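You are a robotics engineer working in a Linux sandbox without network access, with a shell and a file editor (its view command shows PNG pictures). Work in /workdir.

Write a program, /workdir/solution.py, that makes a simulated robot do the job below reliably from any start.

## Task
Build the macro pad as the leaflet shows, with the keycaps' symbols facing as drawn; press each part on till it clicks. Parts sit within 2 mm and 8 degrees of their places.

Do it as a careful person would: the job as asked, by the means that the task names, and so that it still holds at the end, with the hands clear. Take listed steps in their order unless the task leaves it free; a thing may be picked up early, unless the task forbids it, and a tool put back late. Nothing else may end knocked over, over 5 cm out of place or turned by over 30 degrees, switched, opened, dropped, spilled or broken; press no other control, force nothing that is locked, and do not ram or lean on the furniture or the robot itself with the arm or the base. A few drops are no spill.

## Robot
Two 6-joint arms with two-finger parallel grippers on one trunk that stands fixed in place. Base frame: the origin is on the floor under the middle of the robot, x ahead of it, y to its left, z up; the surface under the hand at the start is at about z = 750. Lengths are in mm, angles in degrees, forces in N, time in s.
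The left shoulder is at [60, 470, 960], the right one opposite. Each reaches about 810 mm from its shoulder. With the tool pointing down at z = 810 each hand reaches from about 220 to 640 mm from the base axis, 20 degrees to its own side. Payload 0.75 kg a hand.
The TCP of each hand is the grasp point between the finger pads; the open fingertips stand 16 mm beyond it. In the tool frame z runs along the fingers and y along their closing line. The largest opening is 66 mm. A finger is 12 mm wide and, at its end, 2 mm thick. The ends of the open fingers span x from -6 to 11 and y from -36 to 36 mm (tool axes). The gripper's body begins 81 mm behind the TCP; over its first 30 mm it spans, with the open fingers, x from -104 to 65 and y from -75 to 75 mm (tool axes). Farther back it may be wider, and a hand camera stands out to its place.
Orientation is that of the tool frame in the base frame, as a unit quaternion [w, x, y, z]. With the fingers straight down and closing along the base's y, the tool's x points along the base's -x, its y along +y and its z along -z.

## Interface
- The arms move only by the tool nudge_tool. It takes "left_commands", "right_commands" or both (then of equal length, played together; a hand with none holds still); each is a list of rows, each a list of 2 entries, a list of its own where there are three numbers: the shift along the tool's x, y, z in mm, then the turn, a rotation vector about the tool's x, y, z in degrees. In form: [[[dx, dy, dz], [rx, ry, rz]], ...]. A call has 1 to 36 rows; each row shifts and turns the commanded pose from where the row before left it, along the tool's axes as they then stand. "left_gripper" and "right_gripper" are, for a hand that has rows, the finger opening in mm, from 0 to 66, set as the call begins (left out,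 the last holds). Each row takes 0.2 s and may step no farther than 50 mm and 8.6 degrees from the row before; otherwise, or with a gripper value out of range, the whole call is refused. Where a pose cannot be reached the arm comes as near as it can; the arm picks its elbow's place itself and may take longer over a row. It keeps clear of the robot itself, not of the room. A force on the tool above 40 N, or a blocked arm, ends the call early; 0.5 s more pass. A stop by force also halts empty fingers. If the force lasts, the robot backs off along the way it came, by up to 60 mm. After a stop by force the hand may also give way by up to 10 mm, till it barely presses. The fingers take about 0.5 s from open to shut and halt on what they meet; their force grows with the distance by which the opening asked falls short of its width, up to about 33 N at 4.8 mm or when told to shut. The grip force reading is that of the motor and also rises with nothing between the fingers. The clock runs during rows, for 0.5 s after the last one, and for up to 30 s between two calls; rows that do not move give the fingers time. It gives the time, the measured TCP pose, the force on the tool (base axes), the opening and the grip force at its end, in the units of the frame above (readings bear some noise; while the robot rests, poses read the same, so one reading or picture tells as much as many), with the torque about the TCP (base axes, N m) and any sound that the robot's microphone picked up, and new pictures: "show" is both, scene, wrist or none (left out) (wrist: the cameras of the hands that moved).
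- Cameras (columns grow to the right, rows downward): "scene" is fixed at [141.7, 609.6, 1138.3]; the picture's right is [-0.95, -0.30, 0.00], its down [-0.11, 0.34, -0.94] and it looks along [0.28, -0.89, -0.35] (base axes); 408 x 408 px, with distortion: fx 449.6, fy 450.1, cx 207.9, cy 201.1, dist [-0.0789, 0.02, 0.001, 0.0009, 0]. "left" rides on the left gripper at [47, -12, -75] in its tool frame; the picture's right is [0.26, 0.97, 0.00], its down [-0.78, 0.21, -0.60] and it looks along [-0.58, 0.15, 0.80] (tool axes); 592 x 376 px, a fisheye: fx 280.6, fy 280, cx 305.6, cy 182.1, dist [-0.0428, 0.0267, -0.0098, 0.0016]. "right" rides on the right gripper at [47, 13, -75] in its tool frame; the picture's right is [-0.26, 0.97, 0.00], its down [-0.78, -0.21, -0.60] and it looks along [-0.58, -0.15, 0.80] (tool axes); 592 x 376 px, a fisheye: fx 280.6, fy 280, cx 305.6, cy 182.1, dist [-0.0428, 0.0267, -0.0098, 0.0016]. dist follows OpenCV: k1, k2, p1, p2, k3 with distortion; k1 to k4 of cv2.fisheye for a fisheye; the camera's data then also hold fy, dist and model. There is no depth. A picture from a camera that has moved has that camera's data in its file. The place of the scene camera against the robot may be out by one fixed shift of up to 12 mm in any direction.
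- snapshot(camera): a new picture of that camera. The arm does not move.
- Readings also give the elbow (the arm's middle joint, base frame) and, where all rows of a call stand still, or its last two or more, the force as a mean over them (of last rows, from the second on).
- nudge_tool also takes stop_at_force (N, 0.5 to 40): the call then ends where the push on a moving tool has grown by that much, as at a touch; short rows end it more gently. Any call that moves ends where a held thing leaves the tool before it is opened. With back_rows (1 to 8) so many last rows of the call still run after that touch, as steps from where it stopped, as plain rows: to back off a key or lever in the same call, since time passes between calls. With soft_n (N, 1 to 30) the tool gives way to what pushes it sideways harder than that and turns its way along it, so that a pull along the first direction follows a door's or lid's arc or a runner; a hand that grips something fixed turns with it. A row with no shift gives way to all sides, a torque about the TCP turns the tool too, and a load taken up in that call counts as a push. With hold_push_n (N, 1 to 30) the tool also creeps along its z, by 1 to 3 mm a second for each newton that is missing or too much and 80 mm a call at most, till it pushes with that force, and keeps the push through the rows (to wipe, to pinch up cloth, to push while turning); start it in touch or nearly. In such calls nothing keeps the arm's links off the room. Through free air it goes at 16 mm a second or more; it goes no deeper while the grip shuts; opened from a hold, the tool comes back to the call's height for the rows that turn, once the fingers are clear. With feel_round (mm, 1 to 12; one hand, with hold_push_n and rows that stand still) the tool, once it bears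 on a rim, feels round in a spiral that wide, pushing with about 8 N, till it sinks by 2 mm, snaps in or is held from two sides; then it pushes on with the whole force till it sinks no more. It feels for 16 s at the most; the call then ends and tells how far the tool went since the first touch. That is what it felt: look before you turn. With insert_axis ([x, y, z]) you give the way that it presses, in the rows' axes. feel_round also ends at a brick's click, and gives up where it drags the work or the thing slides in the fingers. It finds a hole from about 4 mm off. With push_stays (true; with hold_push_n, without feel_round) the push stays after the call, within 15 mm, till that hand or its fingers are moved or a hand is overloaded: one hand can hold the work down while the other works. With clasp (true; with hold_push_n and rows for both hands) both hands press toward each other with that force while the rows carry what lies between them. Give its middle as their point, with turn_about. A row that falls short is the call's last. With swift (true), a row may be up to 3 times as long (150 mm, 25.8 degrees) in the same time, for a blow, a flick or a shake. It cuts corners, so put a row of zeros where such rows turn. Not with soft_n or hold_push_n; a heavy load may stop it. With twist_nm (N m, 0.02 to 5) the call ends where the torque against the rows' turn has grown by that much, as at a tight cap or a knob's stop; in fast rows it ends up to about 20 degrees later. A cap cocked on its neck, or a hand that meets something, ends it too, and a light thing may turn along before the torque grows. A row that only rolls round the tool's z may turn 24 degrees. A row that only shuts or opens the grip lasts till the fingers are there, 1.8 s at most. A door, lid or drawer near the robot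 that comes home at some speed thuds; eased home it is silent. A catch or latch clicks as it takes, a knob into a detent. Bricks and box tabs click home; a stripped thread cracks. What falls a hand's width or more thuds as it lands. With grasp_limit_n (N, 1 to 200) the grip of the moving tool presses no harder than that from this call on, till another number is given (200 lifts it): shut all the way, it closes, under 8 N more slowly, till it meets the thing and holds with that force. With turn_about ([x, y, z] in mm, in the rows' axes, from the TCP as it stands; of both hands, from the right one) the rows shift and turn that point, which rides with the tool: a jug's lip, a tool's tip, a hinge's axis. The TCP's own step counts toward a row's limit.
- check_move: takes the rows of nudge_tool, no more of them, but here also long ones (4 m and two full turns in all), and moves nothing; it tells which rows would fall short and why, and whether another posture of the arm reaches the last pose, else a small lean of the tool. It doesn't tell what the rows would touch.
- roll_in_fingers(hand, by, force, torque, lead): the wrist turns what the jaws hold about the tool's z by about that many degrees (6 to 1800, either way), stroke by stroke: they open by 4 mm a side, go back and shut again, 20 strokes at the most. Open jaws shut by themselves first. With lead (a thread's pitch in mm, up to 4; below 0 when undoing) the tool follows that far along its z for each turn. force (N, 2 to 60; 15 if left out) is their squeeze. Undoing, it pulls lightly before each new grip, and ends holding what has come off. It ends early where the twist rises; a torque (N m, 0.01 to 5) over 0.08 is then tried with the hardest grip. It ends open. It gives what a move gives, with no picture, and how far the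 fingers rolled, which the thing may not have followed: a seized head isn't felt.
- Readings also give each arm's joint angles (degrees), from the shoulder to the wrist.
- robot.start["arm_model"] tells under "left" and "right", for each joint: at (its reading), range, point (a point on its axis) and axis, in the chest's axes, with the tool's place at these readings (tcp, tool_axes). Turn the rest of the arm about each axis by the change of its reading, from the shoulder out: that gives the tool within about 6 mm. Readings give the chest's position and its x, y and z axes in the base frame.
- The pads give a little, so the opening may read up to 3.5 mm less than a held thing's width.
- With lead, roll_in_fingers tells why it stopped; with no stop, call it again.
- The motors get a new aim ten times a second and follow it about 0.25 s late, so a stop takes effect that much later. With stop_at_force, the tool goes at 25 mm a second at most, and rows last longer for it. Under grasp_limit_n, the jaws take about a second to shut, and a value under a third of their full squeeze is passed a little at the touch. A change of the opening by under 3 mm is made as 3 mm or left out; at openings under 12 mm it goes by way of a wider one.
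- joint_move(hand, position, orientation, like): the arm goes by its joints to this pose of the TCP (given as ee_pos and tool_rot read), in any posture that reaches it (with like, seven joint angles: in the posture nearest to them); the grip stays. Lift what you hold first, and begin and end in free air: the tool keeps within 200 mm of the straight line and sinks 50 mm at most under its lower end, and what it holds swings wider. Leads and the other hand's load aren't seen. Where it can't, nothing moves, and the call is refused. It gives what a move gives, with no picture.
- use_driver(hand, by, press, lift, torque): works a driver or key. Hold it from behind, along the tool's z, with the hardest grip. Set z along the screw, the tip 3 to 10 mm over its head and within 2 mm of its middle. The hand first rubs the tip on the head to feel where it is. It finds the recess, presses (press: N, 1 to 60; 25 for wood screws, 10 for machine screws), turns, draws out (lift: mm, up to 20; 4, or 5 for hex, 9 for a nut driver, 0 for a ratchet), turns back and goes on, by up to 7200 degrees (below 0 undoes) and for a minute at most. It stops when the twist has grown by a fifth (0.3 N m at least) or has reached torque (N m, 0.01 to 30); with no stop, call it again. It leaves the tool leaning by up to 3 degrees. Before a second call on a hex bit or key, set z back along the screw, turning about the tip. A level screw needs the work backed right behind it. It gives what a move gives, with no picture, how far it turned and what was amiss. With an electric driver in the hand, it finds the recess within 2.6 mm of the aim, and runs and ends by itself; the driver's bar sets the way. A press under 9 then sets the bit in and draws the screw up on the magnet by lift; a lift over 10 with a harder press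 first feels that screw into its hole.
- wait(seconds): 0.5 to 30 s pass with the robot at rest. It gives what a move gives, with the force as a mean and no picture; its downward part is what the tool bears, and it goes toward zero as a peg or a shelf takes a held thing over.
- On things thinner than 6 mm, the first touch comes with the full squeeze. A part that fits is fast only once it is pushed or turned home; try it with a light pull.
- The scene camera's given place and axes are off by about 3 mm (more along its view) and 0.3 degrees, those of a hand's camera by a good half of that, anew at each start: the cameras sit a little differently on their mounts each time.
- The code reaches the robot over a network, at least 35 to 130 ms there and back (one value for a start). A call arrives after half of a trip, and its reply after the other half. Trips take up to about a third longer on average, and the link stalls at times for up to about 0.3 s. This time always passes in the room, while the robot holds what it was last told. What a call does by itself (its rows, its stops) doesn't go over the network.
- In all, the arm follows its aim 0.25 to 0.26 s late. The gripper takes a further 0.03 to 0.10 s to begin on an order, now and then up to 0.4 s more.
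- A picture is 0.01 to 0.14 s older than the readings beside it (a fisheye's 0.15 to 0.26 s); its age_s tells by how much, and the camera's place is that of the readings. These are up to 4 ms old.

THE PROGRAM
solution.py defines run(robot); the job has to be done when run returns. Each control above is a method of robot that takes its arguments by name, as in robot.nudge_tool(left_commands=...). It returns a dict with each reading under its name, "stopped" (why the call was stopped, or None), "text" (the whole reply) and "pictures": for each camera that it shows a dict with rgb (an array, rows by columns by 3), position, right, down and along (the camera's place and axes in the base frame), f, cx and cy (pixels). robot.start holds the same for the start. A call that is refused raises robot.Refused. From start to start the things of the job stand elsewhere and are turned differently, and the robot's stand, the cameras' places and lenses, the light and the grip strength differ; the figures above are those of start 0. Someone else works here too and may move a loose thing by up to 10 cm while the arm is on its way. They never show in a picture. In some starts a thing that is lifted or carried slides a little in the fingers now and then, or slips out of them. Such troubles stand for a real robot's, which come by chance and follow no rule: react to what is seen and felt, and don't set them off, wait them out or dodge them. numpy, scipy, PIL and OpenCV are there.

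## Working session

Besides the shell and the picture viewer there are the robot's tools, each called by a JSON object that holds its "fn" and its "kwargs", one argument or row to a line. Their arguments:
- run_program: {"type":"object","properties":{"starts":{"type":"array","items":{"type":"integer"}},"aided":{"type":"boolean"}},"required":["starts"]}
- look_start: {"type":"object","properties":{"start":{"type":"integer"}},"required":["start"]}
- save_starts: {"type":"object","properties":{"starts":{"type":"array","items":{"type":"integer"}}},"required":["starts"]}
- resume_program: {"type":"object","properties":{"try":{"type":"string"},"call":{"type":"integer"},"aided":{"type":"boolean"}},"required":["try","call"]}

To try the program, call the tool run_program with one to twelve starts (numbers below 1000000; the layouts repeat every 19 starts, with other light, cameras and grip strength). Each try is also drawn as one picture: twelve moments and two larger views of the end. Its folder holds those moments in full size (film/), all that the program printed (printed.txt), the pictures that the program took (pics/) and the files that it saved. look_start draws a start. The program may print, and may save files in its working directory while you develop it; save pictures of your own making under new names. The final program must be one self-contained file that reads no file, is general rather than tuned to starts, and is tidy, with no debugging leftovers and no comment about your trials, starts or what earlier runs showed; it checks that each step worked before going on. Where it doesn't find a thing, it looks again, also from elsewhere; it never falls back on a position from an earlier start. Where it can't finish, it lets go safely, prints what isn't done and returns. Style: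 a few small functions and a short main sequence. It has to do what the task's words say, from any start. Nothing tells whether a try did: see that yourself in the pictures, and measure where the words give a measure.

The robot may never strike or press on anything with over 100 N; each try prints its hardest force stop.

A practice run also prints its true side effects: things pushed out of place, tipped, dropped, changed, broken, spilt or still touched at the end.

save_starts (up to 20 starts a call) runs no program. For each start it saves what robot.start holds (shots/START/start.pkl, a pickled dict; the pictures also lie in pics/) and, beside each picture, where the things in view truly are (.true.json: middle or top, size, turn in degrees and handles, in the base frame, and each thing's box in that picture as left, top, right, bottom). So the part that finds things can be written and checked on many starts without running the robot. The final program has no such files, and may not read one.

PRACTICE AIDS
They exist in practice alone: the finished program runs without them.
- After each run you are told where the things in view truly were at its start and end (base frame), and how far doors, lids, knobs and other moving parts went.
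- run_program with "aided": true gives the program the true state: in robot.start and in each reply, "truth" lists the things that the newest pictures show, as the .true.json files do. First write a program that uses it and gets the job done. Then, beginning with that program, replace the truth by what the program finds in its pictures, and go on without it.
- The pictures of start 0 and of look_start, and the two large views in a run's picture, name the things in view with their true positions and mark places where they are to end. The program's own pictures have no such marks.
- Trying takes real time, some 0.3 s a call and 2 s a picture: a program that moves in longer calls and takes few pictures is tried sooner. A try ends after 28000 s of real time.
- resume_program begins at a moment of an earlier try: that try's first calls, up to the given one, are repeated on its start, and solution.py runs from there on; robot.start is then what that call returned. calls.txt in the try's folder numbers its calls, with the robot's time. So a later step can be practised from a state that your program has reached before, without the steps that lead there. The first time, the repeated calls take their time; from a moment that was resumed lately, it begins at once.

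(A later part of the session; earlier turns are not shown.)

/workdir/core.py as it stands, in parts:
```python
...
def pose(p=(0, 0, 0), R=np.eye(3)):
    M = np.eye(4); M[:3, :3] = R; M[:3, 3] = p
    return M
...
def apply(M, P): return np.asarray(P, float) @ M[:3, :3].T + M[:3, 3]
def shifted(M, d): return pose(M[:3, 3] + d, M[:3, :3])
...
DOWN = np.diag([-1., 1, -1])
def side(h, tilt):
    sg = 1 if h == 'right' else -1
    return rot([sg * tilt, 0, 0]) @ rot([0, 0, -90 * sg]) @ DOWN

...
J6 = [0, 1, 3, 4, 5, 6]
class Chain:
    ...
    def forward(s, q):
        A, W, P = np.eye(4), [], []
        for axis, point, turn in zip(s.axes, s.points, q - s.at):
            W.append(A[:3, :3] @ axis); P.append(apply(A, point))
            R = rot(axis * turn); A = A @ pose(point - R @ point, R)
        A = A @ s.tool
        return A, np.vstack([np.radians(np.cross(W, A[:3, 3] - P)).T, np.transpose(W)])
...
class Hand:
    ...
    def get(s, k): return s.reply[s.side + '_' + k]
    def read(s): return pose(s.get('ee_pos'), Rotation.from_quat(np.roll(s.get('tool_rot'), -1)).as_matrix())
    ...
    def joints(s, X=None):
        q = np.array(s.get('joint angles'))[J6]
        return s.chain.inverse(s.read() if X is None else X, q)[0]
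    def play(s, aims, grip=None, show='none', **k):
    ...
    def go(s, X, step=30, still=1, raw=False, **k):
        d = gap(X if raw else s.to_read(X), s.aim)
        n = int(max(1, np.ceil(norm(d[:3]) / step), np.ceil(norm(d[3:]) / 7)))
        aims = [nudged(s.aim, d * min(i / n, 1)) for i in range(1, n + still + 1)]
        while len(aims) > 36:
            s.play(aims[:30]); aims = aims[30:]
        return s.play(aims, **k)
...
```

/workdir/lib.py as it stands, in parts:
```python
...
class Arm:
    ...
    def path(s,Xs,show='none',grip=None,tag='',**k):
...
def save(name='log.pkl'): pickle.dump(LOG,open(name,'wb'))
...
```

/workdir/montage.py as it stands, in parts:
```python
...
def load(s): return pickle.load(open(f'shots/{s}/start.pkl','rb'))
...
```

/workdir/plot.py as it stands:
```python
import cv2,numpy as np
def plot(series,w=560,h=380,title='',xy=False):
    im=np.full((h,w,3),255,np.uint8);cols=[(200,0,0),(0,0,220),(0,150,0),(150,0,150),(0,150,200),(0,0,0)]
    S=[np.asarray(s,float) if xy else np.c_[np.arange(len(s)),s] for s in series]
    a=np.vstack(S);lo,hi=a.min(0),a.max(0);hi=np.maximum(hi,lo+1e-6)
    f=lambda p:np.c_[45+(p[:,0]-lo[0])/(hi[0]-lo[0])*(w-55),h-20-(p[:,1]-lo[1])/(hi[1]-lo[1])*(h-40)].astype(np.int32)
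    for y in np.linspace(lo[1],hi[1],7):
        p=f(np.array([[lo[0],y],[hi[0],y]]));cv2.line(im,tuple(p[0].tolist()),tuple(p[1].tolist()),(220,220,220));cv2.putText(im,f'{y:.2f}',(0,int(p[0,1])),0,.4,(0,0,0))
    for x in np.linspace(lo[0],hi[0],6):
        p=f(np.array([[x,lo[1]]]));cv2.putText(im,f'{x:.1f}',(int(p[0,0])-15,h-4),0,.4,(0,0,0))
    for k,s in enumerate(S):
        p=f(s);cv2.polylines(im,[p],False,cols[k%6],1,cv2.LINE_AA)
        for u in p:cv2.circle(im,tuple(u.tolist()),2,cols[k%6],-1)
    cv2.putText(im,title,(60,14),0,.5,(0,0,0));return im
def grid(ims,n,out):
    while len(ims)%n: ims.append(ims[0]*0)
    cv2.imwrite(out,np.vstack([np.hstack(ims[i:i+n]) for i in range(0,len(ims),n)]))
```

View /workdir/v/hyst.png

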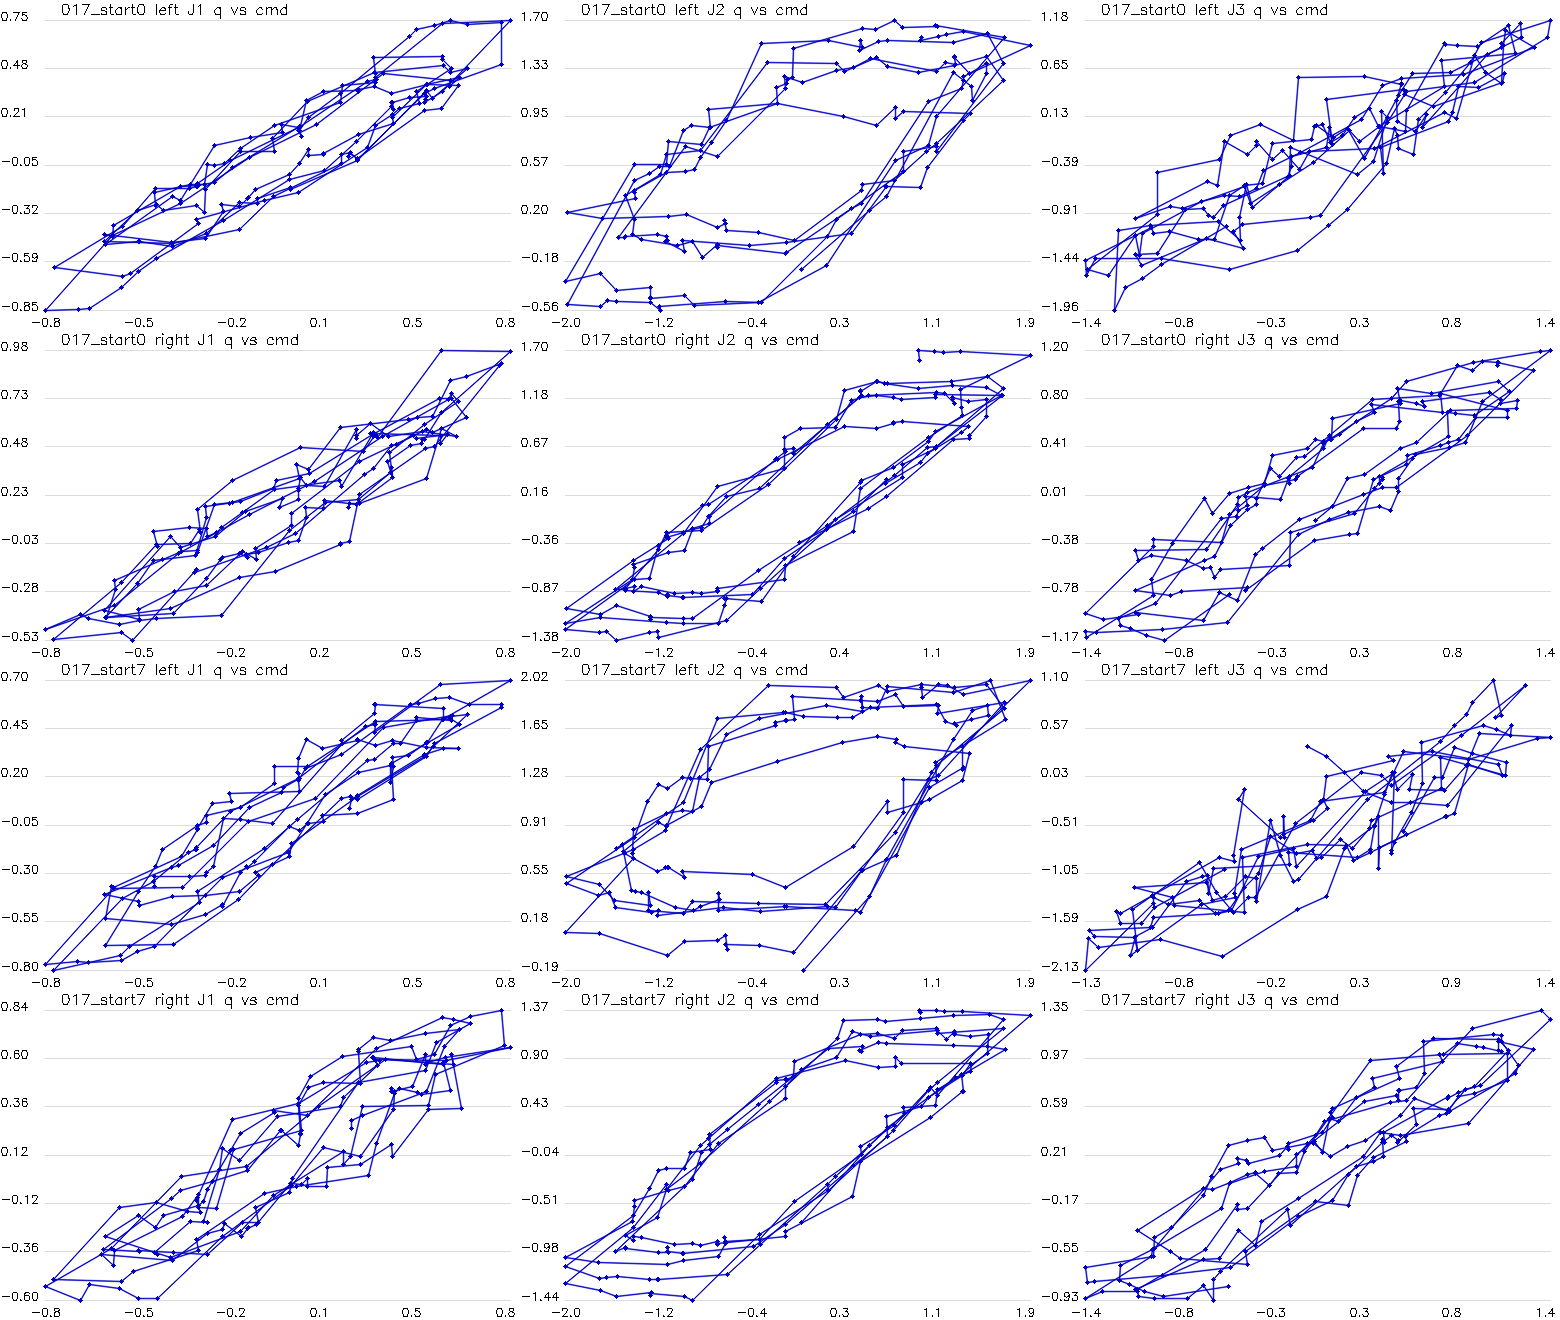

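```bash
cd /workdir && cat > t6.py <<'EOF'
from core import *
from plot import *
import pickle,sys
o,q0=pickle.load(open('runs/017_start7/o.pkl','rb'))
e=np.array(o['left']);Q=e[:,18:25][:,J6]
print(np.std(Q-q0['left']-e[:,6:12],0))
for i in range(20,70): print(e[i,:3],e[i,6:12],Q[i],e[i,12:15])
EOF
python t6.py
```

```text
[0.03 0.06 0.11 0.07 0.1  0.08]
[-0.12 -0.7  -0.08] [ 0.04  1.72 -0.98 -0.51  0.9   0.64] [ 46.5  54.4  50.2  24.   56.9 126.8] [ 2.3 -3.3 -4.6]
[-0.24 -0.98 -0.1 ] [-0.15  1.09 -0.77 -0.39  0.44 -0.12] [ 46.3  53.7  50.4  24.2  56.4 126. ] [ 10.9 -10.9  -3.8]
[-0.37 -1.53 -0.31] [-0.26  0.74 -0.86 -0.54  0.7   0.4 ] [ 46.2  53.4  50.3  24.   56.7 126.5] [ 3.2 -2.3 -5.3]
[-0.39 -1.49 -0.47] [-0.27  0.77 -1.47 -0.62  1.02  0.5 ] [ 46.2  53.3  49.8  23.9  56.9 126.7] [-0.2 -0.9 -5.5]
[-0.63 -1.47 -0.55] [-0.41  0.7  -1.49 -0.71  0.86  0.64] [ 46.   53.3  49.8  23.9  56.8 126.7] [ 7.4 -7.6 -4.3]
[-0.51 -1.19 -0.93] [-0.44  0.56 -1.54 -0.69  0.72  0.6 ] [ 46.   53.3  49.6  23.9  56.8 126.7] [ 0.8 -0.7 -3.7]
[-0.5  -1.12 -0.96] [-0.46  0.59 -1.66 -0.54  0.83  0.47] [ 46.   53.2  49.6  24.   56.8 126.6] [-0.1 -0.9 -2.3]
[-0.39 -1.13 -1.32] [-0.42  0.59 -1.69 -0.64  0.49  0.49] [ 46.   53.2  49.5  24.1  56.5 126.6] [ 9.9 -9.8 -3.4]
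[-0.27 -1.1  -1.29] [-0.41  0.59 -1.75 -0.66  0.54  0.53] [ 46.   53.2  49.6  24.1  56.5 126.6] [ 6.3 -5.7 -3.5]
[-0.15 -0.97 -1.05] [-0.39  0.51 -1.76 -0.53  0.67  0.37] [ 46.   53.2  49.4  24.1  56.7 126.6] [-4.1  4.3 -1.9]
[-0.08 -0.99 -1.03] [-0.31  0.56 -1.91 -0.55  0.73  0.41] [ 46.1  53.2  49.4  24.1  56.7 126.6] [ 2.8 -2.1 -1.5]
[-0.09 -0.41 -1.06] [-0.3   0.54 -1.45 -0.44  0.32  0.21] [ 46.1  53.1  49.8  24.3  56.3 126.2] [-3.6  4.9 -1.8]
[ 0.03 -0.14 -0.66] [-0.22  0.44 -0.93 -0.39  0.16  0.08] [ 46.2  53.2  50.1  24.2  56.3 126.3] [-1.9  2.2  0.1]
[ 0.03  0.42 -0.56] [-0.15  0.75 -1.26 -0.54  0.58  0.38] [ 46.3  53.4  49.9  24.1  56.6 126.5] [-11.9  10.8   1.3]
[ 0.27  0.7  -0.46] [ 0.09  1.09 -1.49 -0.65  0.88  0.46] [ 46.5  53.6  49.9  24.1  56.7 126.5] [-9.2 10.7  0. ]
[ 0.5   0.71 -0.37] [ 0.3   1.01 -1.32 -0.5   0.77  0.32] [ 46.8  53.7  49.9  24.1  56.7 126.5] [-2.9  3.4  1.2]
[ 0.54  0.99 -0.33] [ 0.35  1.08 -1.32 -0.5   0.69  0.34] [ 46.8  53.7  49.9  24.1  56.6 126.5] [0.3 0.8 2.8]
[ 0.66  1.05 -0.09] [ 0.52  1.11 -0.5  -0.59  0.15  0.44] [ 46.9  53.7  50.7  24.1  56.1 126.5] [ 2.4 -3.6  2. ]
[0.6  1.33 0.3 ] [ 0.51  1.26  0.08 -0.35  0.06  0.18] [ 46.9  54.   51.1  24.2  56.3 126.4] [-4.6  5.7  1.8]
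[0.57 1.39 0.42] [ 0.49  1.46  0.04 -0.37  0.13  0.24] [ 46.9  54.1  51.1  24.2  56.3 126.4] [-3.   3.2  2.6]
[0.33 0.85 0.48] [ 0.48  1.51 -0.07 -0.4   0.44  0.15] [ 46.9  54.2  51.1  24.2  56.5 126.4] [-0.2 -0.1 -0.6]
[0.09 0.77 0.9 ] [ 0.25  1.54  0.48 -0.4   0.17  0.01] [ 46.7  54.2  51.7  24.2  56.1 126.2] [ 6.6 -7.   0.1]
[-0.03  0.78  1.28] [ 0.25  1.56  1.04 -0.4  -0.    0.28] [ 46.7  54.2  52.3  24.2  55.9 126.4] [ 2.6 -3.8 -1.1]
[-0.02  0.62  1.1 ] [ 0.16  1.58  0.69 -0.33  0.5   0.16] [ 46.6  54.2  52.   24.2  56.5 126.4] [ 2.1 -1.6 -1. ]
[-0.15  0.33  1.14] [ 0.04  1.54  0.71 -0.38  0.64  0.34] [ 46.5  54.1  52.   24.2  56.6 126.6] [-2.9  2.  -2.3]
[-0.27 -0.2   1.09] [-0.    1.39  1.1  -0.39  0.02  0.39] [ 46.5  54.   52.3  24.1  56.  126.6] [ 13.8 -14.8  -3.7]
[-0.27 -0.75  0.97] [-0.04  1.24  0.86 -0.46  0.44  0.37] [ 46.4  53.8  52.3  24.1  56.2 126.6] [ 1.  -2.5 -5.4]
[-0.3  -0.83  0.93] [-0.06  1.05  0.72 -0.45  0.41  0.32] [ 46.4  53.7  51.8  24.   56.5 126.6] [-0.2 -1.1 -5.7]
[-0.42 -1.12  0.86] [-0.18  0.91  0.6  -0.6   0.46  0.41] [ 46.3  53.6  51.7  24.   56.6 126.6] [ 5.3 -5.8 -6.1]
[-0.45 -1.13  0.78] [-0.26  0.87  0.41 -0.45  0.61  0.24] [ 46.2  53.5  51.6  24.1  56.6 126.4] [  9.8 -10.8  -3.7]
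[-0.51 -1.4   0.34] [-0.39  0.73 -0.22 -0.49  0.66  0.45] [ 46.   53.4  50.9  24.1  56.7 126.6] [ 2.4 -2.1 -4.8]
[-0.62 -1.95 -0.07] [-0.67  0.52 -1.12 -0.53  1.12  0.4 ] [ 45.8  53.2  50.1  24.1  57.  126.4] [ 2.1 -3.2 -5.5]
[-0.38 -1.68 -0.1 ] [-0.66  0.46 -1.14 -0.57  0.75  0.28] [ 45.8  53.1  50.1  24.1  56.7 126.4] [ 14.8 -14.6  -3.2]
[-0.15 -1.55 -0.18] [-0.44  0.34 -0.85 -0.43  0.45  0.19] [ 46.   53.   50.3  24.1  56.5 126.4] [ 11.7 -12.   -3.1]
[-0.03 -1.26 -0.24] [-0.25  0.3  -0.46 -0.44  0.27  0.27] [ 46.2  53.   50.6  24.1  56.3 126.4] [ 1.6 -1.3 -4.2]
[ 0.21 -1.27 -0.32] [ 0.09  0.4  -1.36 -0.57  1.09  0.49] [ 46.5  53.   50.   24.1  56.9 126.6] [ 2.3 -1.4 -2.2]
[ 0.21 -1.27 -0.32] [ 0.09  0.26 -1.1  -0.55  0.84  0.57] [ 46.5  53.   50.   24.   56.9 126.6] [ 4.2 -4.5 -2.1]
[ 0.24 -0.98 -0.39] [ 0.1   0.24 -1.09 -0.63  0.5   0.54] [ 46.5  52.9  50.   24.   56.6 126.6] [ 5.4 -6.1 -0.4]
[ 0.27 -0.91 -0.51] [ 0.08  0.33 -1.31 -0.64  0.73  0.52] [ 46.5  52.9  50.   24.   56.6 126.6] [ 5.1 -4.6 -0.2]
[ 0.51 -0.36 -0.59] [ 0.3   0.31 -1.36 -0.42  0.8   0.34] [ 46.7  52.9  49.9  24.1  56.7 126.5] [-8.   8.4 -0.9]
[ 0.54  0.19 -0.62] [ 0.37  0.31 -1.15 -0.65  0.56  0.41] [ 46.8  53.   50.1  24.1  56.5 126.4] [-9.1 10.8  0.9]
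[ 0.78  0.77 -1.05] [ 0.56  0.85 -1.2  -0.4   0.54  0.32] [ 47.   53.5  50.   24.1  56.6 126.6] [-9.6 11.1  1.9]
[ 0.78  1.04 -0.82] [ 0.57  1.26 -1.32 -0.55  0.58  0.44] [ 47.   53.9  49.8  24.   56.6 126.7] [-11.   12.    0.4]
[ 0.66  1.12 -0.81] [ 0.57  1.29 -1.41 -0.57  0.63  0.46] [ 47.   53.9  49.7  24.   56.6 126.7] [-4.3  4.1  0.5]
[ 0.6   1.67 -0.39] [ 0.6   1.85 -1.49 -0.43  0.63  0.44] [ 47.   54.5  49.8  24.2  56.6 126.5] [-1.9  1.1  2.2]
[ 0.55  1.12 -0.41] [ 0.6   1.76 -0.88 -0.28  0.3   0.03] [ 47.   54.5  50.2  24.3  56.4 126.2] [ 5.4 -6.1  1.3]
[ 0.48  1.13 -0.02] [ 0.58  1.82 -0.73 -0.35  0.52  0.3 ] [ 47.   54.5  50.4  24.2  56.6 126.6] [ 0.2 -1.8  0.2]
[0.46 0.84 0.21] [ 0.57  1.81 -0.74 -0.46  0.55  0.18] [ 47.   54.5  50.4  24.2  56.6 126.3] [ 1.1 -1.9  0. ]
[0.21 0.77 0.25] [ 0.31  1.91 -0.9  -0.42  0.69  0.12] [ 46.7  54.5  50.4  24.2  56.6 126.3] [ 0.2  0.2 -1. ]
[0.08 0.63 0.36] [ 0.24  1.85 -0.82 -0.44  0.8   0.16] [ 46.7  54.5  50.4  24.2  56.8 126.3] [-0.7 -0.3 -0.7]
```

```bash
cd /workdir && cat > t7.py <<'EOF'
from core import *
import pickle,sys,itertools
o,q0=pickle.load(open('runs/017_start7/o.pkl','rb'))
st=pickle.load(open('shots/7/start.pkl','rb'))
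for h in o:
    ch=Chain(st['arm_model'][h]);e=np.array(o[h])
    C=[ch.forward(q0[h]+c)[0] for c in e[:,:6]];Js=ch.forward(q0[h])[1];Ji=inv(Js)
    R=Rotation.from_matrix([c[:3,:3] for c in C])
    Q=e[:,18:25][:,J6];y=np.diff(Q[:,3:],axis=0)
    print(h,'sd of wrist diffs',y.std(0), 'autocorr',[round(np.corrcoef(y[1:,k],y[:-1,k])[0,1],2) for k in range(3)])
    def test(name,f):
        best=[]
        for off in itertools.product(np.arange(-.6,.61,.1),repeat=3):
            R2=R*Rotation.from_rotvec(np.radians(off))
            err=np.degrees((f(R2)*R2.inv()).as_rotvec())@Ji[:,3:].T
            x=np.diff(err[:,3:],axis=0)
            best.append(((x*y).sum()/np.sqrt((x*x).sum()*(y*y).sum()),off,x.std(0)))
        b=max(best,key=lambda t:t[0]);print(' ',name,round(b[0],2),np.round(b[1],1),b[2])
    test('quat2',lambda R:Rotation.from_quat(R.as_quat().round(2)))
    test('rotvec1',lambda R:Rotation.from_rotvec(np.radians(np.degrees(R.as_rotvec()).round())))
    test('euler1',lambda R:Rotation.from_euler('xyz',R.as_euler('xyz',degrees=True).round(),degrees=True))
    test('mat2',lambda R:Rotation.from_matrix(R.as_matrix().round(2)))
    # regress on command steps
    X=np.c_[np.diff(e[:,:3],axis=0),np.sign(np.diff(e[:,:3],axis=0))];b=np.linalg.lstsq(X,y,rcond=None)[0];print(b.T,(y-X@b).std(0))
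EOF
python t7.py
```

```text
left sd of wrist diffs [0.11 0.22 0.17] autocorr [np.float64(-0.12), np.float64(-0.2), np.float64(-0.3)]
  quat2 0.23 [0.3 0.2 0.4] [0.23 0.82 0.44]
  rotvec1 0.14 [0.3 0.1 0.1] [0.4  0.55 0.41]
  euler1 0.19 [-0.  -0.2 -0.3] [0.38 1.04 0.49]
  mat2 0.16 [-0.   0.4 -0. ] [0.3  0.35 0.31]
[[ 0.03  0.06  0.   -0.02 -0.    0.01]
 [-0.22 -0.04 -0.12  0.04 -0.02  0.  ]
 [ 0.04 -0.11 -0.15  0.02  0.01  0.02]] [0.11 0.22 0.17]
right sd of wrist diffs [0.13 0.08 0.2 ] autocorr [np.float64(-0.1), np.float64(0.04), np.float64(-0.14)]
  quat2 0.12 [ 0.5 -0.4 -0.2] [0.6  0.57 0.73]
  rotvec1 0.18 [-0.   0.3 -0.2] [0.43 0.4  0.52]
  euler1 0.13 [ 0.1 -0.   0.2] [0.51 0.56 0.57]
  mat2 0.14 [0.5 0.1 0.3] [0.28 0.2  0.36]
[[ 0.08 -0.04  0.07 -0.01  0.01 -0.02]
 [ 0.09 -0.03 -0.01 -0.01 -0.    0.  ]
 [ 0.01  0.03 -0.04  0.01 -0.01  0.02]] [0.13 0.07 0.2 ]
```

```bash
cd /workdir && cat > solution.py <<'EOF'
import sys,pickle,time
sys.path.insert(0,'/workdir')
from core import *
def land(h,R,hs,gain,kick,point=(0,0,16)):
    h.go(shifted(R,[0,0,40]),raw=True);h.go(shifted(R,[0,0,10]),raw=True,step=8,still=0)
    log=[];last=np.zeros(3)
    for z in hs:
        miss=apply(R,point)-apply(h.read(),point);log.append(miss)
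        step=np.r_[gain*miss[:2],min(miss[2]+z,-.3)]
        h.go(shifted(h.aim,step),raw=True,step=4 if kick==0 else kick,still=0)
    log.append(apply(R,point)-apply(h.read(),point))
    return np.array(log)
def run(robot):
    r=Hand(robot,'right');l=Hand(robot,'left');rng=np.random.default_rng(0)
    v={342.0:0}.get(robot.start['left_ee_pos'][0],None)
    dx=robot.start['truth'][0]['centre'];v=0 if dx[:2]==[435,125] else 1 if dx[0]==485 else 2
    hs,gain,kick=[([8,6,4.5,3,2,1,0],.8,0),([8,6,4.5,3,2,1,0],.8,.7),([9,7.5,6,5,4,3,2,1.3,.6,0],.5,0)][v]
    r.go(pose([300,-280,970],DOWN));out=[]
    for i in range(14):
        R=pose([rng.uniform(380,480),rng.uniform(-60,150),830],side('left',30))
        out.append(land(l,R,hs,gain,kick))
    out=np.array(out);print(v,'rms per step\n',np.sqrt((out[:,:,:2]**2).sum(2).mean(0)),'\nz',out[:,:,2].mean(0),out[:,:,2].std(0));print(out[:,-1].T)
    np.save('o.npy',out)
EOF
```

```text
(no output)
```

{"fn": "run_program", "kwargs": {
  "starts": [0,5,7],
  "aided": true
}}

```text
start 0: the program ran to its end; ended at 134 s after 127 calls; force stops 0; side effects: none; picture: runs/018_start0/film.png
truly, at the start (base frame, mm): key switch middle [435.0, 125.0, 768.0], turned -90.0 degrees; key switch middle [435.0, 90.0, 768.0], turned -90.0 degrees; key switch middle [435.0, 55.0, 768.0], turned -90.0 degrees; key switch middle [435.0, 20.0, 768.0], turned -90.0 degrees; key switch middle [375.0, 125.0, 768.0], turned -90.0 degrees; key switch middle [375.0, 90.0, 768.0], turned -90.0 degrees; key switch middle [375.0, 55.0, 768.0], turned -90.0 degrees; key switch middle [375.0, 20.0, 768.0], turned -90.0 degrees; red keycap middle [387.0, -301.0, 764.0], turned -90.0 degrees; orange keycap middle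 [447.0, -203.0, 764.0], turned -90.0 degrees; yellow keycap middle [327.0, -252.0, 764.0], turned -90.0 degrees; green keycap middle [447.0, -301.0, 764.0], turned -90.0 degrees; teal keycap middle [447.0, -252.0, 764.0], turned -90.0 degrees; blue keycap middle [327.0, -203.0, 764.0], turned -90.0 degrees; purple keycap middle [387.0, -252.0, 764.0], turned -90.0 degrees; white keycap middle [387.0, -203.0, 764.0], turned -90.0 degrees
truly, at the end (base frame, mm): key switch middle [435.0, 125.0, 768.0], turned -90.0 degrees; key switch middle [435.0, 90.0, 768.0], turned -90.0 degrees; key switch middle [435.0, 55.0, 768.0], turned -90.0 degrees; key switch middle [435.0, 20.0, 768.0], turned -90.0 degrees; key switch middle [375.0, 125.0, 768.0], turned -90.0 degrees; key switch middle [375.0, 90.0, 768.0], turned -90.0 degrees; key switch middle [375.0, 55.0, 768.0], turned -90.0 degrees; key switch middle [375.0, 20.0, 768.0], turned -90.0 degrees; red keycap middle [387.0, -301.0, 764.0], turned -90.0 degrees; orange keycap middle [447.0, -203.0, 764.0], turned -90.0 degrees; yellow keycap middle [327.0, -252.0, 764.0], turned -90.0 degrees; green keycap middle [447.0, -301.0, 764.0], turned -90.0 degrees; teal keycap middle [447.0, -252.0, 764.0], turned -90.0 degrees; blue keycap middle [327.0, -203.0, 764.0], turned -90.0 degrees; purple keycap middle [387.0, -252.0, 764.0], turned -90.0 degrees; white keycap middle [387.0, -203.0, 764.0], turned -90.0 degrees
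0 rms per step
 [2.55 1.04 0.72 0.86 0.92 1.04 1.26 1.18] 
z [-16.14  -7.73  -5.48  -4.01  -2.52  -0.99   0.12   1.57] [2.53 1.12 1.02 0.97 1.09 1.37 1.84 1.07]
[[ 0.53 -0.01  0.47  0.62 -0.51  0.7  -1.49 -0.62  0.42 -0.01 -0.37  1.7   1.04 -0.62]
 [-0.91  0.59 -1.02  0.34 -1.03 -0.03 -0.41  0.13 -1.19 -1.86  0.66 -0.63 -0.99 -0.51]
 [ 3.38  2.09  1.54 -0.08  0.18  0.7   0.58  0.78  0.54  2.35  2.07  2.86  2.68  2.33]]

start 5: the program ran to its end; ended at 180 s after 127 calls; force stops 0; side effects: none; picture: runs/018_start5/film.png
truly, at the start (base frame, mm): key switch middle [485.0, 125.0, 768.0], turned -90.0 degrees; key switch middle [485.0, 90.0, 768.0], turned -90.0 degrees; key switch middle [485.0, 55.0, 768.0], turned -90.0 degrees; key switch middle [485.0, 20.0, 768.0], turned -90.0 degrees; key switch middle [425.0, 125.0, 768.0], turned -90.0 degrees; key switch middle [425.0, 90.0, 768.0], turned -90.0 degrees; key switch middle [425.0, 55.0, 768.0], turned -90.0 degrees; key switch middle [425.0, 20.0, 768.0], turned -90.0 degrees; red keycap middle [437.0, -301.0, 764.0], turned -90.0 degrees; orange keycap middle [497.0, -203.0, 764.0], turned -90.0 degrees; yellow keycap middle [377.0, -252.0, 764.0], turned -90.0 degrees; green keycap middle [497.0, -301.0, 764.0], turned -90.0 degrees; teal keycap middle [497.0, -252.0, 764.0], turned -90.0 degrees; blue keycap middle [377.0, -203.0, 764.0], turned -90.0 degrees; purple keycap middle [437.0, -252.0, 764.0], turned -90.0 degrees; white keycap middle [437.0, -203.0, 764.0], turned -90.0 degrees
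truly, at the end (base frame, mm): key switch middle [485.0, 125.0, 768.0], turned -90.0 degrees; key switch middle [485.0, 90.0, 768.0], turned -90.0 degrees; key switch middle [485.0, 55.0, 768.0], turned -90.0 degrees; key switch middle [485.0, 20.0, 768.0], turned -90.0 degrees; key switch middle [425.0, 125.0, 768.0], turned -90.0 degrees; key switch middle [425.0, 90.0, 768.0], turned -90.0 degrees; key switch middle [425.0, 55.0, 768.0], turned -90.0 degrees; key switch middle [425.0, 20.0, 768.0], turned -90.0 degrees; red keycap middle [437.0, -301.0, 764.0], turned -90.0 degrees; orange keycap middle [497.0, -203.0, 764.0], turned -90.0 degrees; yellow keycap middle [377.0, -252.0, 764.0], turned -90.0 degrees; green keycap middle [497.0, -301.0, 764.0], turned -90.0 degrees; teal keycap middle [497.0, -252.0, 764.0], turned -90.0 degrees; blue keycap middle [377.0, -203.0, 764.0], turned -90.0 degrees; purple keycap middle [437.0, -252.0, 764.0], turned -90.0 degrees; white keycap middle [437.0, -203.0, 764.0], turned -90.0 degrees
1 rms per step
 [2.16 1.19 0.92 0.97 1.12 1.15 0.9  1.24] 
z [-15.34  -6.09  -4.53  -3.65  -2.82  -1.56  -0.3    1.33] [3.99 2.76 1.13 0.78 1.5  1.22 1.5  2.64]
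[[-0.82  0.69 -0.41 -1.51 -0.26  0.68  2.15 -0.51 -0.26  0.28 -0.2  -0.65 -0.87  1.17]
 [ 1.15 -0.61  0.13  0.25 -0.39 -1.23 -1.85  0.81 -0.51 -1.04  0.1   0.57  0.8  -0.04]
 [ 0.1   1.95 -0.23  0.67 -0.22  5.66  8.81 -1.41 -1.15  0.9   0.6   0.47  0.69  1.75]]

start 7: the program ran to its end; ended at 163 s after 169 calls; force stops 0; side effects: none; picture: runs/018_start7/film.png
truly, at the start (base frame, mm): key switch middle [435.0, 226.0, 768.0], turned -90.0 degrees; key switch middle [435.0, 191.0, 768.0], turned -90.0 degrees; key switch middle [435.0, 156.0, 768.0], turned -90.0 degrees; key switch middle [435.0, 121.0, 768.0], turned -90.0 degrees; key switch middle [375.0, 226.0, 768.0], turned -90.0 degrees; key switch middle [375.0, 191.0, 768.0], turned -90.0 degrees; key switch middle [375.0, 156.0, 768.0], turned -90.0 degrees; key switch middle [375.0, 121.0, 768.0], turned -90.0 degrees; red keycap middle [387.0, -201.0, 764.0], turned -90.0 degrees; orange keycap middle [447.0, -103.0, 764.0], turned -90.0 degrees; yellow keycap middle [327.0, -152.0, 764.0], turned -90.0 degrees; green keycap middle [447.0, -201.0, 764.0], turned -90.0 degrees; teal keycap middle [447.0, -152.0, 764.0], turned -90.0 degrees; blue keycap middle [327.0, -103.0, 764.0], turned -90.0 degrees; purple keycap middle [387.0, -152.0, 764.0], turned -90.0 degrees; white keycap middle [387.0, -103.0, 764.0], turned -90.0 degrees
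truly, at the end (base frame, mm): key switch middle [435.0, 226.0, 768.0], turned -90.0 degrees; key switch middle [435.0, 191.0, 768.0], turned -90.0 degrees; key switch middle [435.0, 156.0, 768.0], turned -90.0 degrees; key switch middle [435.0, 121.0, 768.0], turned -90.0 degrees; key switch middle [375.0, 226.0, 768.0], turned -90.0 degrees; key switch middle [375.0, 191.0, 768.0], turned -90.0 degrees; key switch middle [375.0, 156.0, 768.0], turned -90.0 degrees; key switch middle [375.0, 121.0, 768.0], turned -90.0 degrees; red keycap middle [387.0, -201.0, 764.0], turned -90.0 degrees; orange keycap middle [447.0, -103.0, 764.0], turned -90.0 degrees; yellow keycap middle [327.0, -152.0, 764.0], turned -90.0 degrees; green keycap middle [447.0, -201.0, 764.0], turned -90.0 degrees; teal keycap middle [447.0, -152.0, 764.0], turned -90.0 degrees; blue keycap middle [327.0, -103.0, 764.0], turned -90.0 degrees; purple keycap middle [387.0, -152.0, 764.0], turned -90.0 degrees; white keycap middle [387.0, -103.0, 764.0], turned -90.0 degrees
2 rms per step
 [2.37 1.62 0.97 0.89 0.89 0.92 1.02 1.09 1.11 1.17 1.  ] 
z [-13.87  -8.23  -6.68  -5.82  -4.53  -3.45  -2.03  -0.9   -0.12   0.62   0.54] [2.95 1.56 0.98 0.95 0.62 0.76 1.57 1.09 1.04 1.05 1.16]
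[[-0.35  0.2  -0.03 -0.82  0.96  0.26 -0.91 -0.68  1.41  0.67  0.49  0.26 -0.37  1.43]
 [ 0.71 -0.17 -0.42  0.03 -0.64 -0.63  1.01  0.84 -0.64 -0.72  0.72  0.27 -0.07 -1.08]
 [-0.98  0.22 -0.5   0.08  1.1  -0.34 -1.98  2.22  1.32  0.65  0.65  1.82  1.72  1.58]]
```

```bash
cd /workdir && python -c "
import numpy as np
np.set_printoptions(suppress=True, precision=1, linewidth=200)
for r in (5,0):
  o=np.load(f'runs/018_start{r}/o.npy')
  for a in o[:9]: print(' | '.join('%5.1f %5.1f %5.1f'%tuple(b) for b in a))
  print()
"
```

```text
 -0.5   2.0 -15.1 |  -0.1  -0.6  -8.0 |   0.4  -1.3  -3.8 |   0.5  -1.4  -2.7 |   0.2  -0.9  -2.2 |  -0.9   0.8  -2.9 |  -0.9   1.2  -2.8 |  -0.8   1.2   0.1
 -0.5   1.2 -17.0 |  -0.8   1.1  -6.8 |  -0.3  -0.5  -3.6 |  -0.3  -0.6  -3.4 |  -0.6  -0.7  -3.1 |  -0.5  -0.4  -2.9 |  -0.1  -0.4  -1.2 |   0.7  -0.6   1.9
 -1.4   2.1 -16.4 |   0.8   1.2  -8.1 |   1.2  -0.4  -2.7 |   1.2  -0.6  -2.3 |   1.1  -0.6  -2.3 |   1.0  -0.7  -1.1 |  -0.3   0.1  -0.3 |  -0.4   0.1  -0.2
 -0.9   1.7 -16.0 |  -0.2   0.8  -8.2 |   0.7   0.2  -5.2 |   0.9  -0.2  -4.8 |   1.1  -0.6  -1.5 |   1.3  -1.0   0.4 |  -1.1   0.7   0.7 |  -1.5   0.3   0.7
 -1.4   1.9 -16.1 |   0.3   1.1  -7.9 |   1.0   0.6  -6.2 |   1.2  -0.2  -3.5 |   1.1  -1.2  -1.3 |  -0.4  -0.7  -0.8 |  -0.0  -0.5  -0.1 |  -0.3  -0.4  -0.2
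 -0.7   1.7 -15.7 |   1.8  -1.8   2.5 |  -0.2   0.3  -3.6 |  -0.3   0.3  -3.6 |  -0.3   0.3  -3.6 |  -0.3   0.6  -1.3 |  -0.6   0.8  -0.9 |   0.7  -1.2   5.7
  0.9  -0.7  -1.2 |   0.0  -0.5  -3.4 |  -0.1  -0.4  -3.6 |  -0.2  -0.4  -3.7 |  -1.0   1.1  -7.3 |  -1.5   0.8  -3.9 |   0.1  -0.3   3.7 |   2.1  -1.8   8.8
 -2.0   0.3 -17.8 |  -0.8   0.0  -4.7 |  -0.4  -0.5  -2.7 |   0.0  -0.3  -2.6 |  -0.1  -0.6  -1.2 |  -0.2   0.4  -1.9 |  -0.2   0.5  -1.8 |  -0.5   0.8  -1.4
 -1.3   1.7 -16.0 |   0.3   1.0  -8.0 |   0.4   1.1  -4.7 |   0.5   0.2  -3.5 |  -0.5  -1.0  -2.4 |  -0.6  -1.4  -2.1 |  -0.6  -1.3  -1.9 |  -0.3  -0.5  -1.1

  0.3   2.5 -17.0 |   0.1   0.8  -8.2 |  -0.1   0.2  -6.0 |  -0.3   0.3  -4.7 |   0.3  -0.2  -3.0 |   0.7  -0.6  -0.3 |   0.7  -0.7   1.4 |   0.5  -0.9   3.4
 -1.7   1.4 -17.5 |  -0.8  -0.3  -8.3 |  -0.3  -0.8  -5.6 |   0.1  -1.4  -2.1 |   0.8  -0.8  -0.0 |   0.8  -0.8   1.2 |  -0.0   0.6   1.6 |  -0.0   0.6   2.1
 -1.3   1.8 -15.3 |   0.2   1.4  -8.8 |   0.7   0.6  -6.2 |   0.6   0.6  -4.1 |  -0.2  -0.5  -3.3 |   0.1  -0.9  -0.8 |   0.5  -1.3  -0.2 |   0.5  -1.0   1.5
 -1.0   2.8 -15.9 |   0.8   1.1  -9.1 |  -0.6  -0.5  -6.2 |  -0.3  -0.7  -4.2 |  -0.3  -0.9  -2.8 |  -0.6  -0.9  -1.7 |  -0.7  -0.8  -1.3 |   0.6   0.3  -0.1
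  0.1   3.3 -16.1 |   0.3   1.1  -8.4 |   0.1   0.4  -6.1 |   0.3   0.1  -3.1 |   0.0   0.2  -2.8 |  -0.6  -0.5  -2.5 |  -0.7  -0.3  -1.6 |  -0.5  -1.0   0.2
 -2.3   0.6 -17.8 |  -1.4  -0.8  -4.7 |   0.7  -0.2  -2.0 |   0.8  -0.2  -1.8 |   0.8  -0.2  -1.7 |   0.8   0.3  -1.5 |   0.8   0.3  -1.4 |   0.7  -0.0   0.7
  0.3   0.7  -7.5 |   0.3   0.7  -7.3 |   0.6   0.6  -5.8 |   1.1   0.3  -4.2 |   0.8   0.1  -4.1 |  -0.8  -0.9  -4.4 |  -2.2   0.5  -4.8 |  -1.5  -0.4   0.6
 -0.4   2.2 -16.7 |  -0.4   0.8  -8.1 |   0.7  -0.3  -5.0 |   0.4  -0.6  -4.5 |   1.0  -0.9  -0.8 |   0.4  -0.5   0.8 |  -0.5   0.1   0.8 |  -0.6   0.1   0.8
 -0.9   1.3 -17.6 |   0.1   0.5  -6.0 |   0.1   0.5  -5.8 |   0.4   0.4  -5.1 |   0.1   0.6  -3.5 |   0.6   0.1  -1.7 |   1.1  -0.3   0.2 |   0.4  -1.2   0.5
```

```bash
cd /workdir && cat > solution.py <<'EOF'
import sys,pickle,time
sys.path.insert(0,'/workdir')
from core import *
def land(h,R,v,point=(0,0,16),N=12):
    h.go(shifted(R,[0,0,45]),raw=True);q=h.joints();h.go(shifted(R,[0,0,8]),raw=True,step=8,still=0)
    goal=apply(R,point);c=h.joints(h.aim);log=[]
    r=np.hypot(goal[0]-60,goal[1]-470)
    half=np.array([.15,r*.0015,.3]);mid=None
    for n in range(N):
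        last,q=q,h.joints();tip=apply(h.read(),point);miss=goal-tip
        A,J=h.chain.forward(q);J=J[:3,:3]+np.cross(np.radians(J[3:,:3].T),tip-A[:3,3]).T
        e=np.linalg.solve(J,miss);lag=(c-q)[:3];moved=(q-last)[:3]
        if mid is None: mid=lag-np.clip(moved/.3,-1,1)*half*[.5,1,.7];c[3:]=(c[3:]+q[3:])/2
        else:
            mid=np.where(np.abs(moved)>.06,mid+.6*(lag-np.sign(moved)*half-mid),mid)
            mid=np.clip(mid,lag-half,lag+half)
        log.append(np.r_[miss,e,lag,mid])
        if v==0: c[:3]=q[:3]+mid+half*np.clip(e/.06,-1,1)*.9+.7*e
        if v==1: c[:3]=q[:3]+mid+half*np.clip(e/.06,-1,1)*.7+.7*e
        if v==2: c[:3]=q[:3]+mid+half*np.clip(e/.03,-1,1)*.6+.7*e
        h.play([h.chain.forward(c)[0]]*(5 if v==2 and norm(miss)<2 else 1))
    return np.array(log)
def run(robot):
    r=Hand(robot,'right');l=Hand(robot,'left');rng=np.random.default_rng(0)
    dx=robot.start['truth'][0]['centre'];v=0 if dx[:2]==[435,125] else 1 if dx[0]==485 else 2
    r.go(pose([300,-280,970],DOWN));out=[]
    for i in range(12):
        R=pose([rng.uniform(380,480),rng.uniform(-60,150),830],side('left',30))
        out.append(land(l,R,v))
    out=np.array(out);print(v,'rms per step\n',np.sqrt((out[:,:,:2]**2).sum(2).mean(0)),'\nz',out[:,:,2].mean(0),'\n',out[:,:,2].std(0))
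    np.save('o.npy',out)
EOF
```

```text
(no output)
```

{"fn": "run_program", "kwargs": {
  "starts": [0,5,7],
  "aided": true
}}

```text
start 0: the program ran to its end; ended at 165 s after 169 calls; force stops 0; side effects: none; picture: runs/019_start0/film.png
truly, at the start (base frame, mm): key switch middle [435.0, 125.0, 768.0], turned -90.0 degrees; key switch middle [435.0, 90.0, 768.0], turned -90.0 degrees; key switch middle [435.0, 55.0, 768.0], turned -90.0 degrees; key switch middle [435.0, 20.0, 768.0], turned -90.0 degrees; key switch middle [375.0, 125.0, 768.0], turned -90.0 degrees; key switch middle [375.0, 90.0, 768.0], turned -90.0 degrees; key switch middle [375.0, 55.0, 768.0], turned -90.0 degrees; key switch middle [375.0, 20.0, 768.0], turned -90.0 degrees; red keycap middle [387.0, -301.0, 764.0], turned -90.0 degrees; orange keycap middle [447.0, -203.0, 764.0], turned -90.0 degrees; yellow keycap middle [327.0, -252.0, 764.0], turned -90.0 degrees; green keycap middle [447.0, -301.0, 764.0], turned -90.0 degrees; teal keycap middle [447.0, -252.0, 764.0], turned -90.0 degrees; blue keycap middle [327.0, -203.0, 764.0], turned -90.0 degrees; purple keycap middle [387.0, -252.0, 764.0], turned -90.0 degrees; white keycap middle [387.0, -203.0, 764.0], turned -90.0 degrees
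truly, at the end (base frame, mm): key switch middle [435.0, 125.0, 768.0], turned -90.0 degrees; key switch middle [435.0, 90.0, 768.0], turned -90.0 degrees; key switch middle [435.0, 55.0, 768.0], turned -90.0 degrees; key switch middle [435.0, 20.0, 768.0], turned -90.0 degrees; key switch middle [375.0, 125.0, 768.0], turned -90.0 degrees; key switch middle [375.0, 90.0, 768.0], turned -90.0 degrees; key switch middle [375.0, 55.0, 768.0], turned -90.0 degrees; key switch middle [375.0, 20.0, 768.0], turned -90.0 degrees; red keycap middle [387.0, -301.0, 764.0], turned -90.0 degrees; orange keycap middle [447.0, -203.0, 764.0], turned -90.0 degrees; yellow keycap middle [327.0, -252.0, 764.0], turned -90.0 degrees; green keycap middle [447.0, -301.0, 764.0], turned -90.0 degrees; teal keycap middle [447.0, -252.0, 764.0], turned -90.0 degrees; blue keycap middle [327.0, -203.0, 764.0], turned -90.0 degrees; purple keycap middle [387.0, -252.0, 764.0], turned -90.0 degrees; white keycap middle [387.0, -203.0, 764.0], turned -90.0 degrees
0 rms per step
 [2.36 1.54 1.13 1.07 0.84 0.64 0.77 0.82 1.07 1.16 0.98 1.17] 
z [-14.46  -4.36  -1.6   -1.17  -0.61  -0.13  -0.47  -0.29   0.01  -0.79  -0.88  -0.1 ] 
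 [1.05 3.34 0.77 1.05 0.87 1.03 1.52 0.58 1.99 2.85 1.75 1.99]

start 5: the program ran to its end; ended at 162 s after 169 calls; force stops 0; side effects: none; picture: runs/019_start5/film.png
truly, at the start (base frame, mm): key switch middle [485.0, 125.0, 768.0], turned -90.0 degrees; key switch middle [485.0, 90.0, 768.0], turned -90.0 degrees; key switch middle [485.0, 55.0, 768.0], turned -90.0 degrees; key switch middle [485.0, 20.0, 768.0], turned -90.0 degrees; key switch middle [425.0, 125.0, 768.0], turned -90.0 degrees; key switch middle [425.0, 90.0, 768.0], turned -90.0 degrees; key switch middle [425.0, 55.0, 768.0], turned -90.0 degrees; key switch middle [425.0, 20.0, 768.0], turned -90.0 degrees; red keycap middle [437.0, -301.0, 764.0], turned -90.0 degrees; orange keycap middle [497.0, -203.0, 764.0], turned -90.0 degrees; yellow keycap middle [377.0, -252.0, 764.0], turned -90.0 degrees; green keycap middle [497.0, -301.0, 764.0], turned -90.0 degrees; teal keycap middle [497.0, -252.0, 764.0], turned -90.0 degrees; blue keycap middle [377.0, -203.0, 764.0], turned -90.0 degrees; purple keycap middle [437.0, -252.0, 764.0], turned -90.0 degrees; white keycap middle [437.0, -203.0, 764.0], turned -90.0 degrees
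truly, at the end (base frame, mm): key switch middle [485.0, 125.0, 768.0], turned -90.0 degrees; key switch middle [485.0, 90.0, 768.0], turned -90.0 degrees; key switch middle [485.0, 55.0, 768.0], turned -90.0 degrees; key switch middle [485.0, 20.0, 768.0], turned -90.0 degrees; key switch middle [425.0, 125.0, 768.0], turned -90.0 degrees; key switch middle [425.0, 90.0, 768.0], turned -90.0 degrees; key switch middle [425.0, 55.0, 768.0], turned -90.0 degrees; key switch middle [425.0, 20.0, 768.0], turned -90.0 degrees; red keycap middle [437.0, -301.0, 764.0], turned -90.0 degrees; orange keycap middle [497.0, -203.0, 764.0], turned -90.0 degrees; yellow keycap middle [377.0, -252.0, 764.0], turned -90.0 degrees; green keycap middle [497.0, -301.0, 764.0], turned -90.0 degrees; teal keycap middle [497.0, -252.0, 764.0], turned -90.0 degrees; blue keycap middle [377.0, -203.0, 764.0], turned -90.0 degrees; purple keycap middle [437.0, -252.0, 764.0], turned -90.0 degrees; white keycap middle [437.0, -203.0, 764.0], turned -90.0 degrees
1 rms per step
 [2.48 0.81 0.92 1.23 1.58 1.49 1.32 1.77 1.39 1.19 1.16 1.07] 
z [-14.33  -5.13  -3.58  -3.15  -2.76  -1.07  -0.68   0.65   1.65   0.8    0.02   0.13] 
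 [0.82 1.72 1.44 1.47 1.42 3.17 3.06 3.79 3.15 3.26 3.53 2.58]

start 7: the program ran to its end; ended at 177 s after 169 calls; force stops 0; side effects: none; picture: runs/019_start7/film.png
truly, at the start (base frame, mm): key switch middle [435.0, 226.0, 768.0], turned -90.0 degrees; key switch middle [435.0, 191.0, 768.0], turned -90.0 degrees; key switch middle [435.0, 156.0, 768.0], turned -90.0 degrees; key switch middle [435.0, 121.0, 768.0], turned -90.0 degrees; key switch middle [375.0, 226.0, 768.0], turned -90.0 degrees; key switch middle [375.0, 191.0, 768.0], turned -90.0 degrees; key switch middle [375.0, 156.0, 768.0], turned -90.0 degrees; key switch middle [375.0, 121.0, 768.0], turned -90.0 degrees; red keycap middle [387.0, -201.0, 764.0], turned -90.0 degrees; orange keycap middle [447.0, -103.0, 764.0], turned -90.0 degrees; yellow keycap middle [327.0, -152.0, 764.0], turned -90.0 degrees; green keycap middle [447.0, -201.0, 764.0], turned -90.0 degrees; teal keycap middle [447.0, -152.0, 764.0], turned -90.0 degrees; blue keycap middle [327.0, -103.0, 764.0], turned -90.0 degrees; purple keycap middle [387.0, -152.0, 764.0], turned -90.0 degrees; white keycap middle [387.0, -103.0, 764.0], turned -90.0 degrees
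truly, at the end (base frame, mm): key switch middle [435.0, 226.0, 768.0], turned -90.0 degrees; key switch middle [435.0, 191.0, 768.0], turned -90.0 degrees; key switch middle [435.0, 156.0, 768.0], turned -90.0 degrees; key switch middle [435.0, 121.0, 768.0], turned -90.0 degrees; key switch middle [375.0, 226.0, 768.0], turned -90.0 degrees; key switch middle [375.0, 191.0, 768.0], turned -90.0 degrees; key switch middle [375.0, 156.0, 768.0], turned -90.0 degrees; key switch middle [375.0, 121.0, 768.0], turned -90.0 degrees; red keycap middle [387.0, -201.0, 764.0], turned -90.0 degrees; orange keycap middle [447.0, -103.0, 764.0], turned -90.0 degrees; yellow keycap middle [327.0, -152.0, 764.0], turned -90.0 degrees; green keycap middle [447.0, -201.0, 764.0], turned -90.0 degrees; teal keycap middle [447.0, -152.0, 764.0], turned -90.0 degrees; blue keycap middle [327.0, -103.0, 764.0], turned -90.0 degrees; purple keycap middle [387.0, -152.0, 764.0], turned -90.0 degrees; white keycap middle [387.0, -103.0, 764.0], turned -90.0 degrees
2 rms per step
 [1.99 1.22 1.3  1.05 1.02 0.97 0.9  1.25 1.18 1.07 1.46 1.32] 
z [-11.95  -5.85  -4.04  -3.16  -3.32  -2.78  -3.12  -1.57  -1.03  -0.19   0.49  -0.4 ] 
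 [1.33 2.4  1.94 1.43 1.09 1.8  0.79 3.23 2.61 3.31 4.26 3.59]
```

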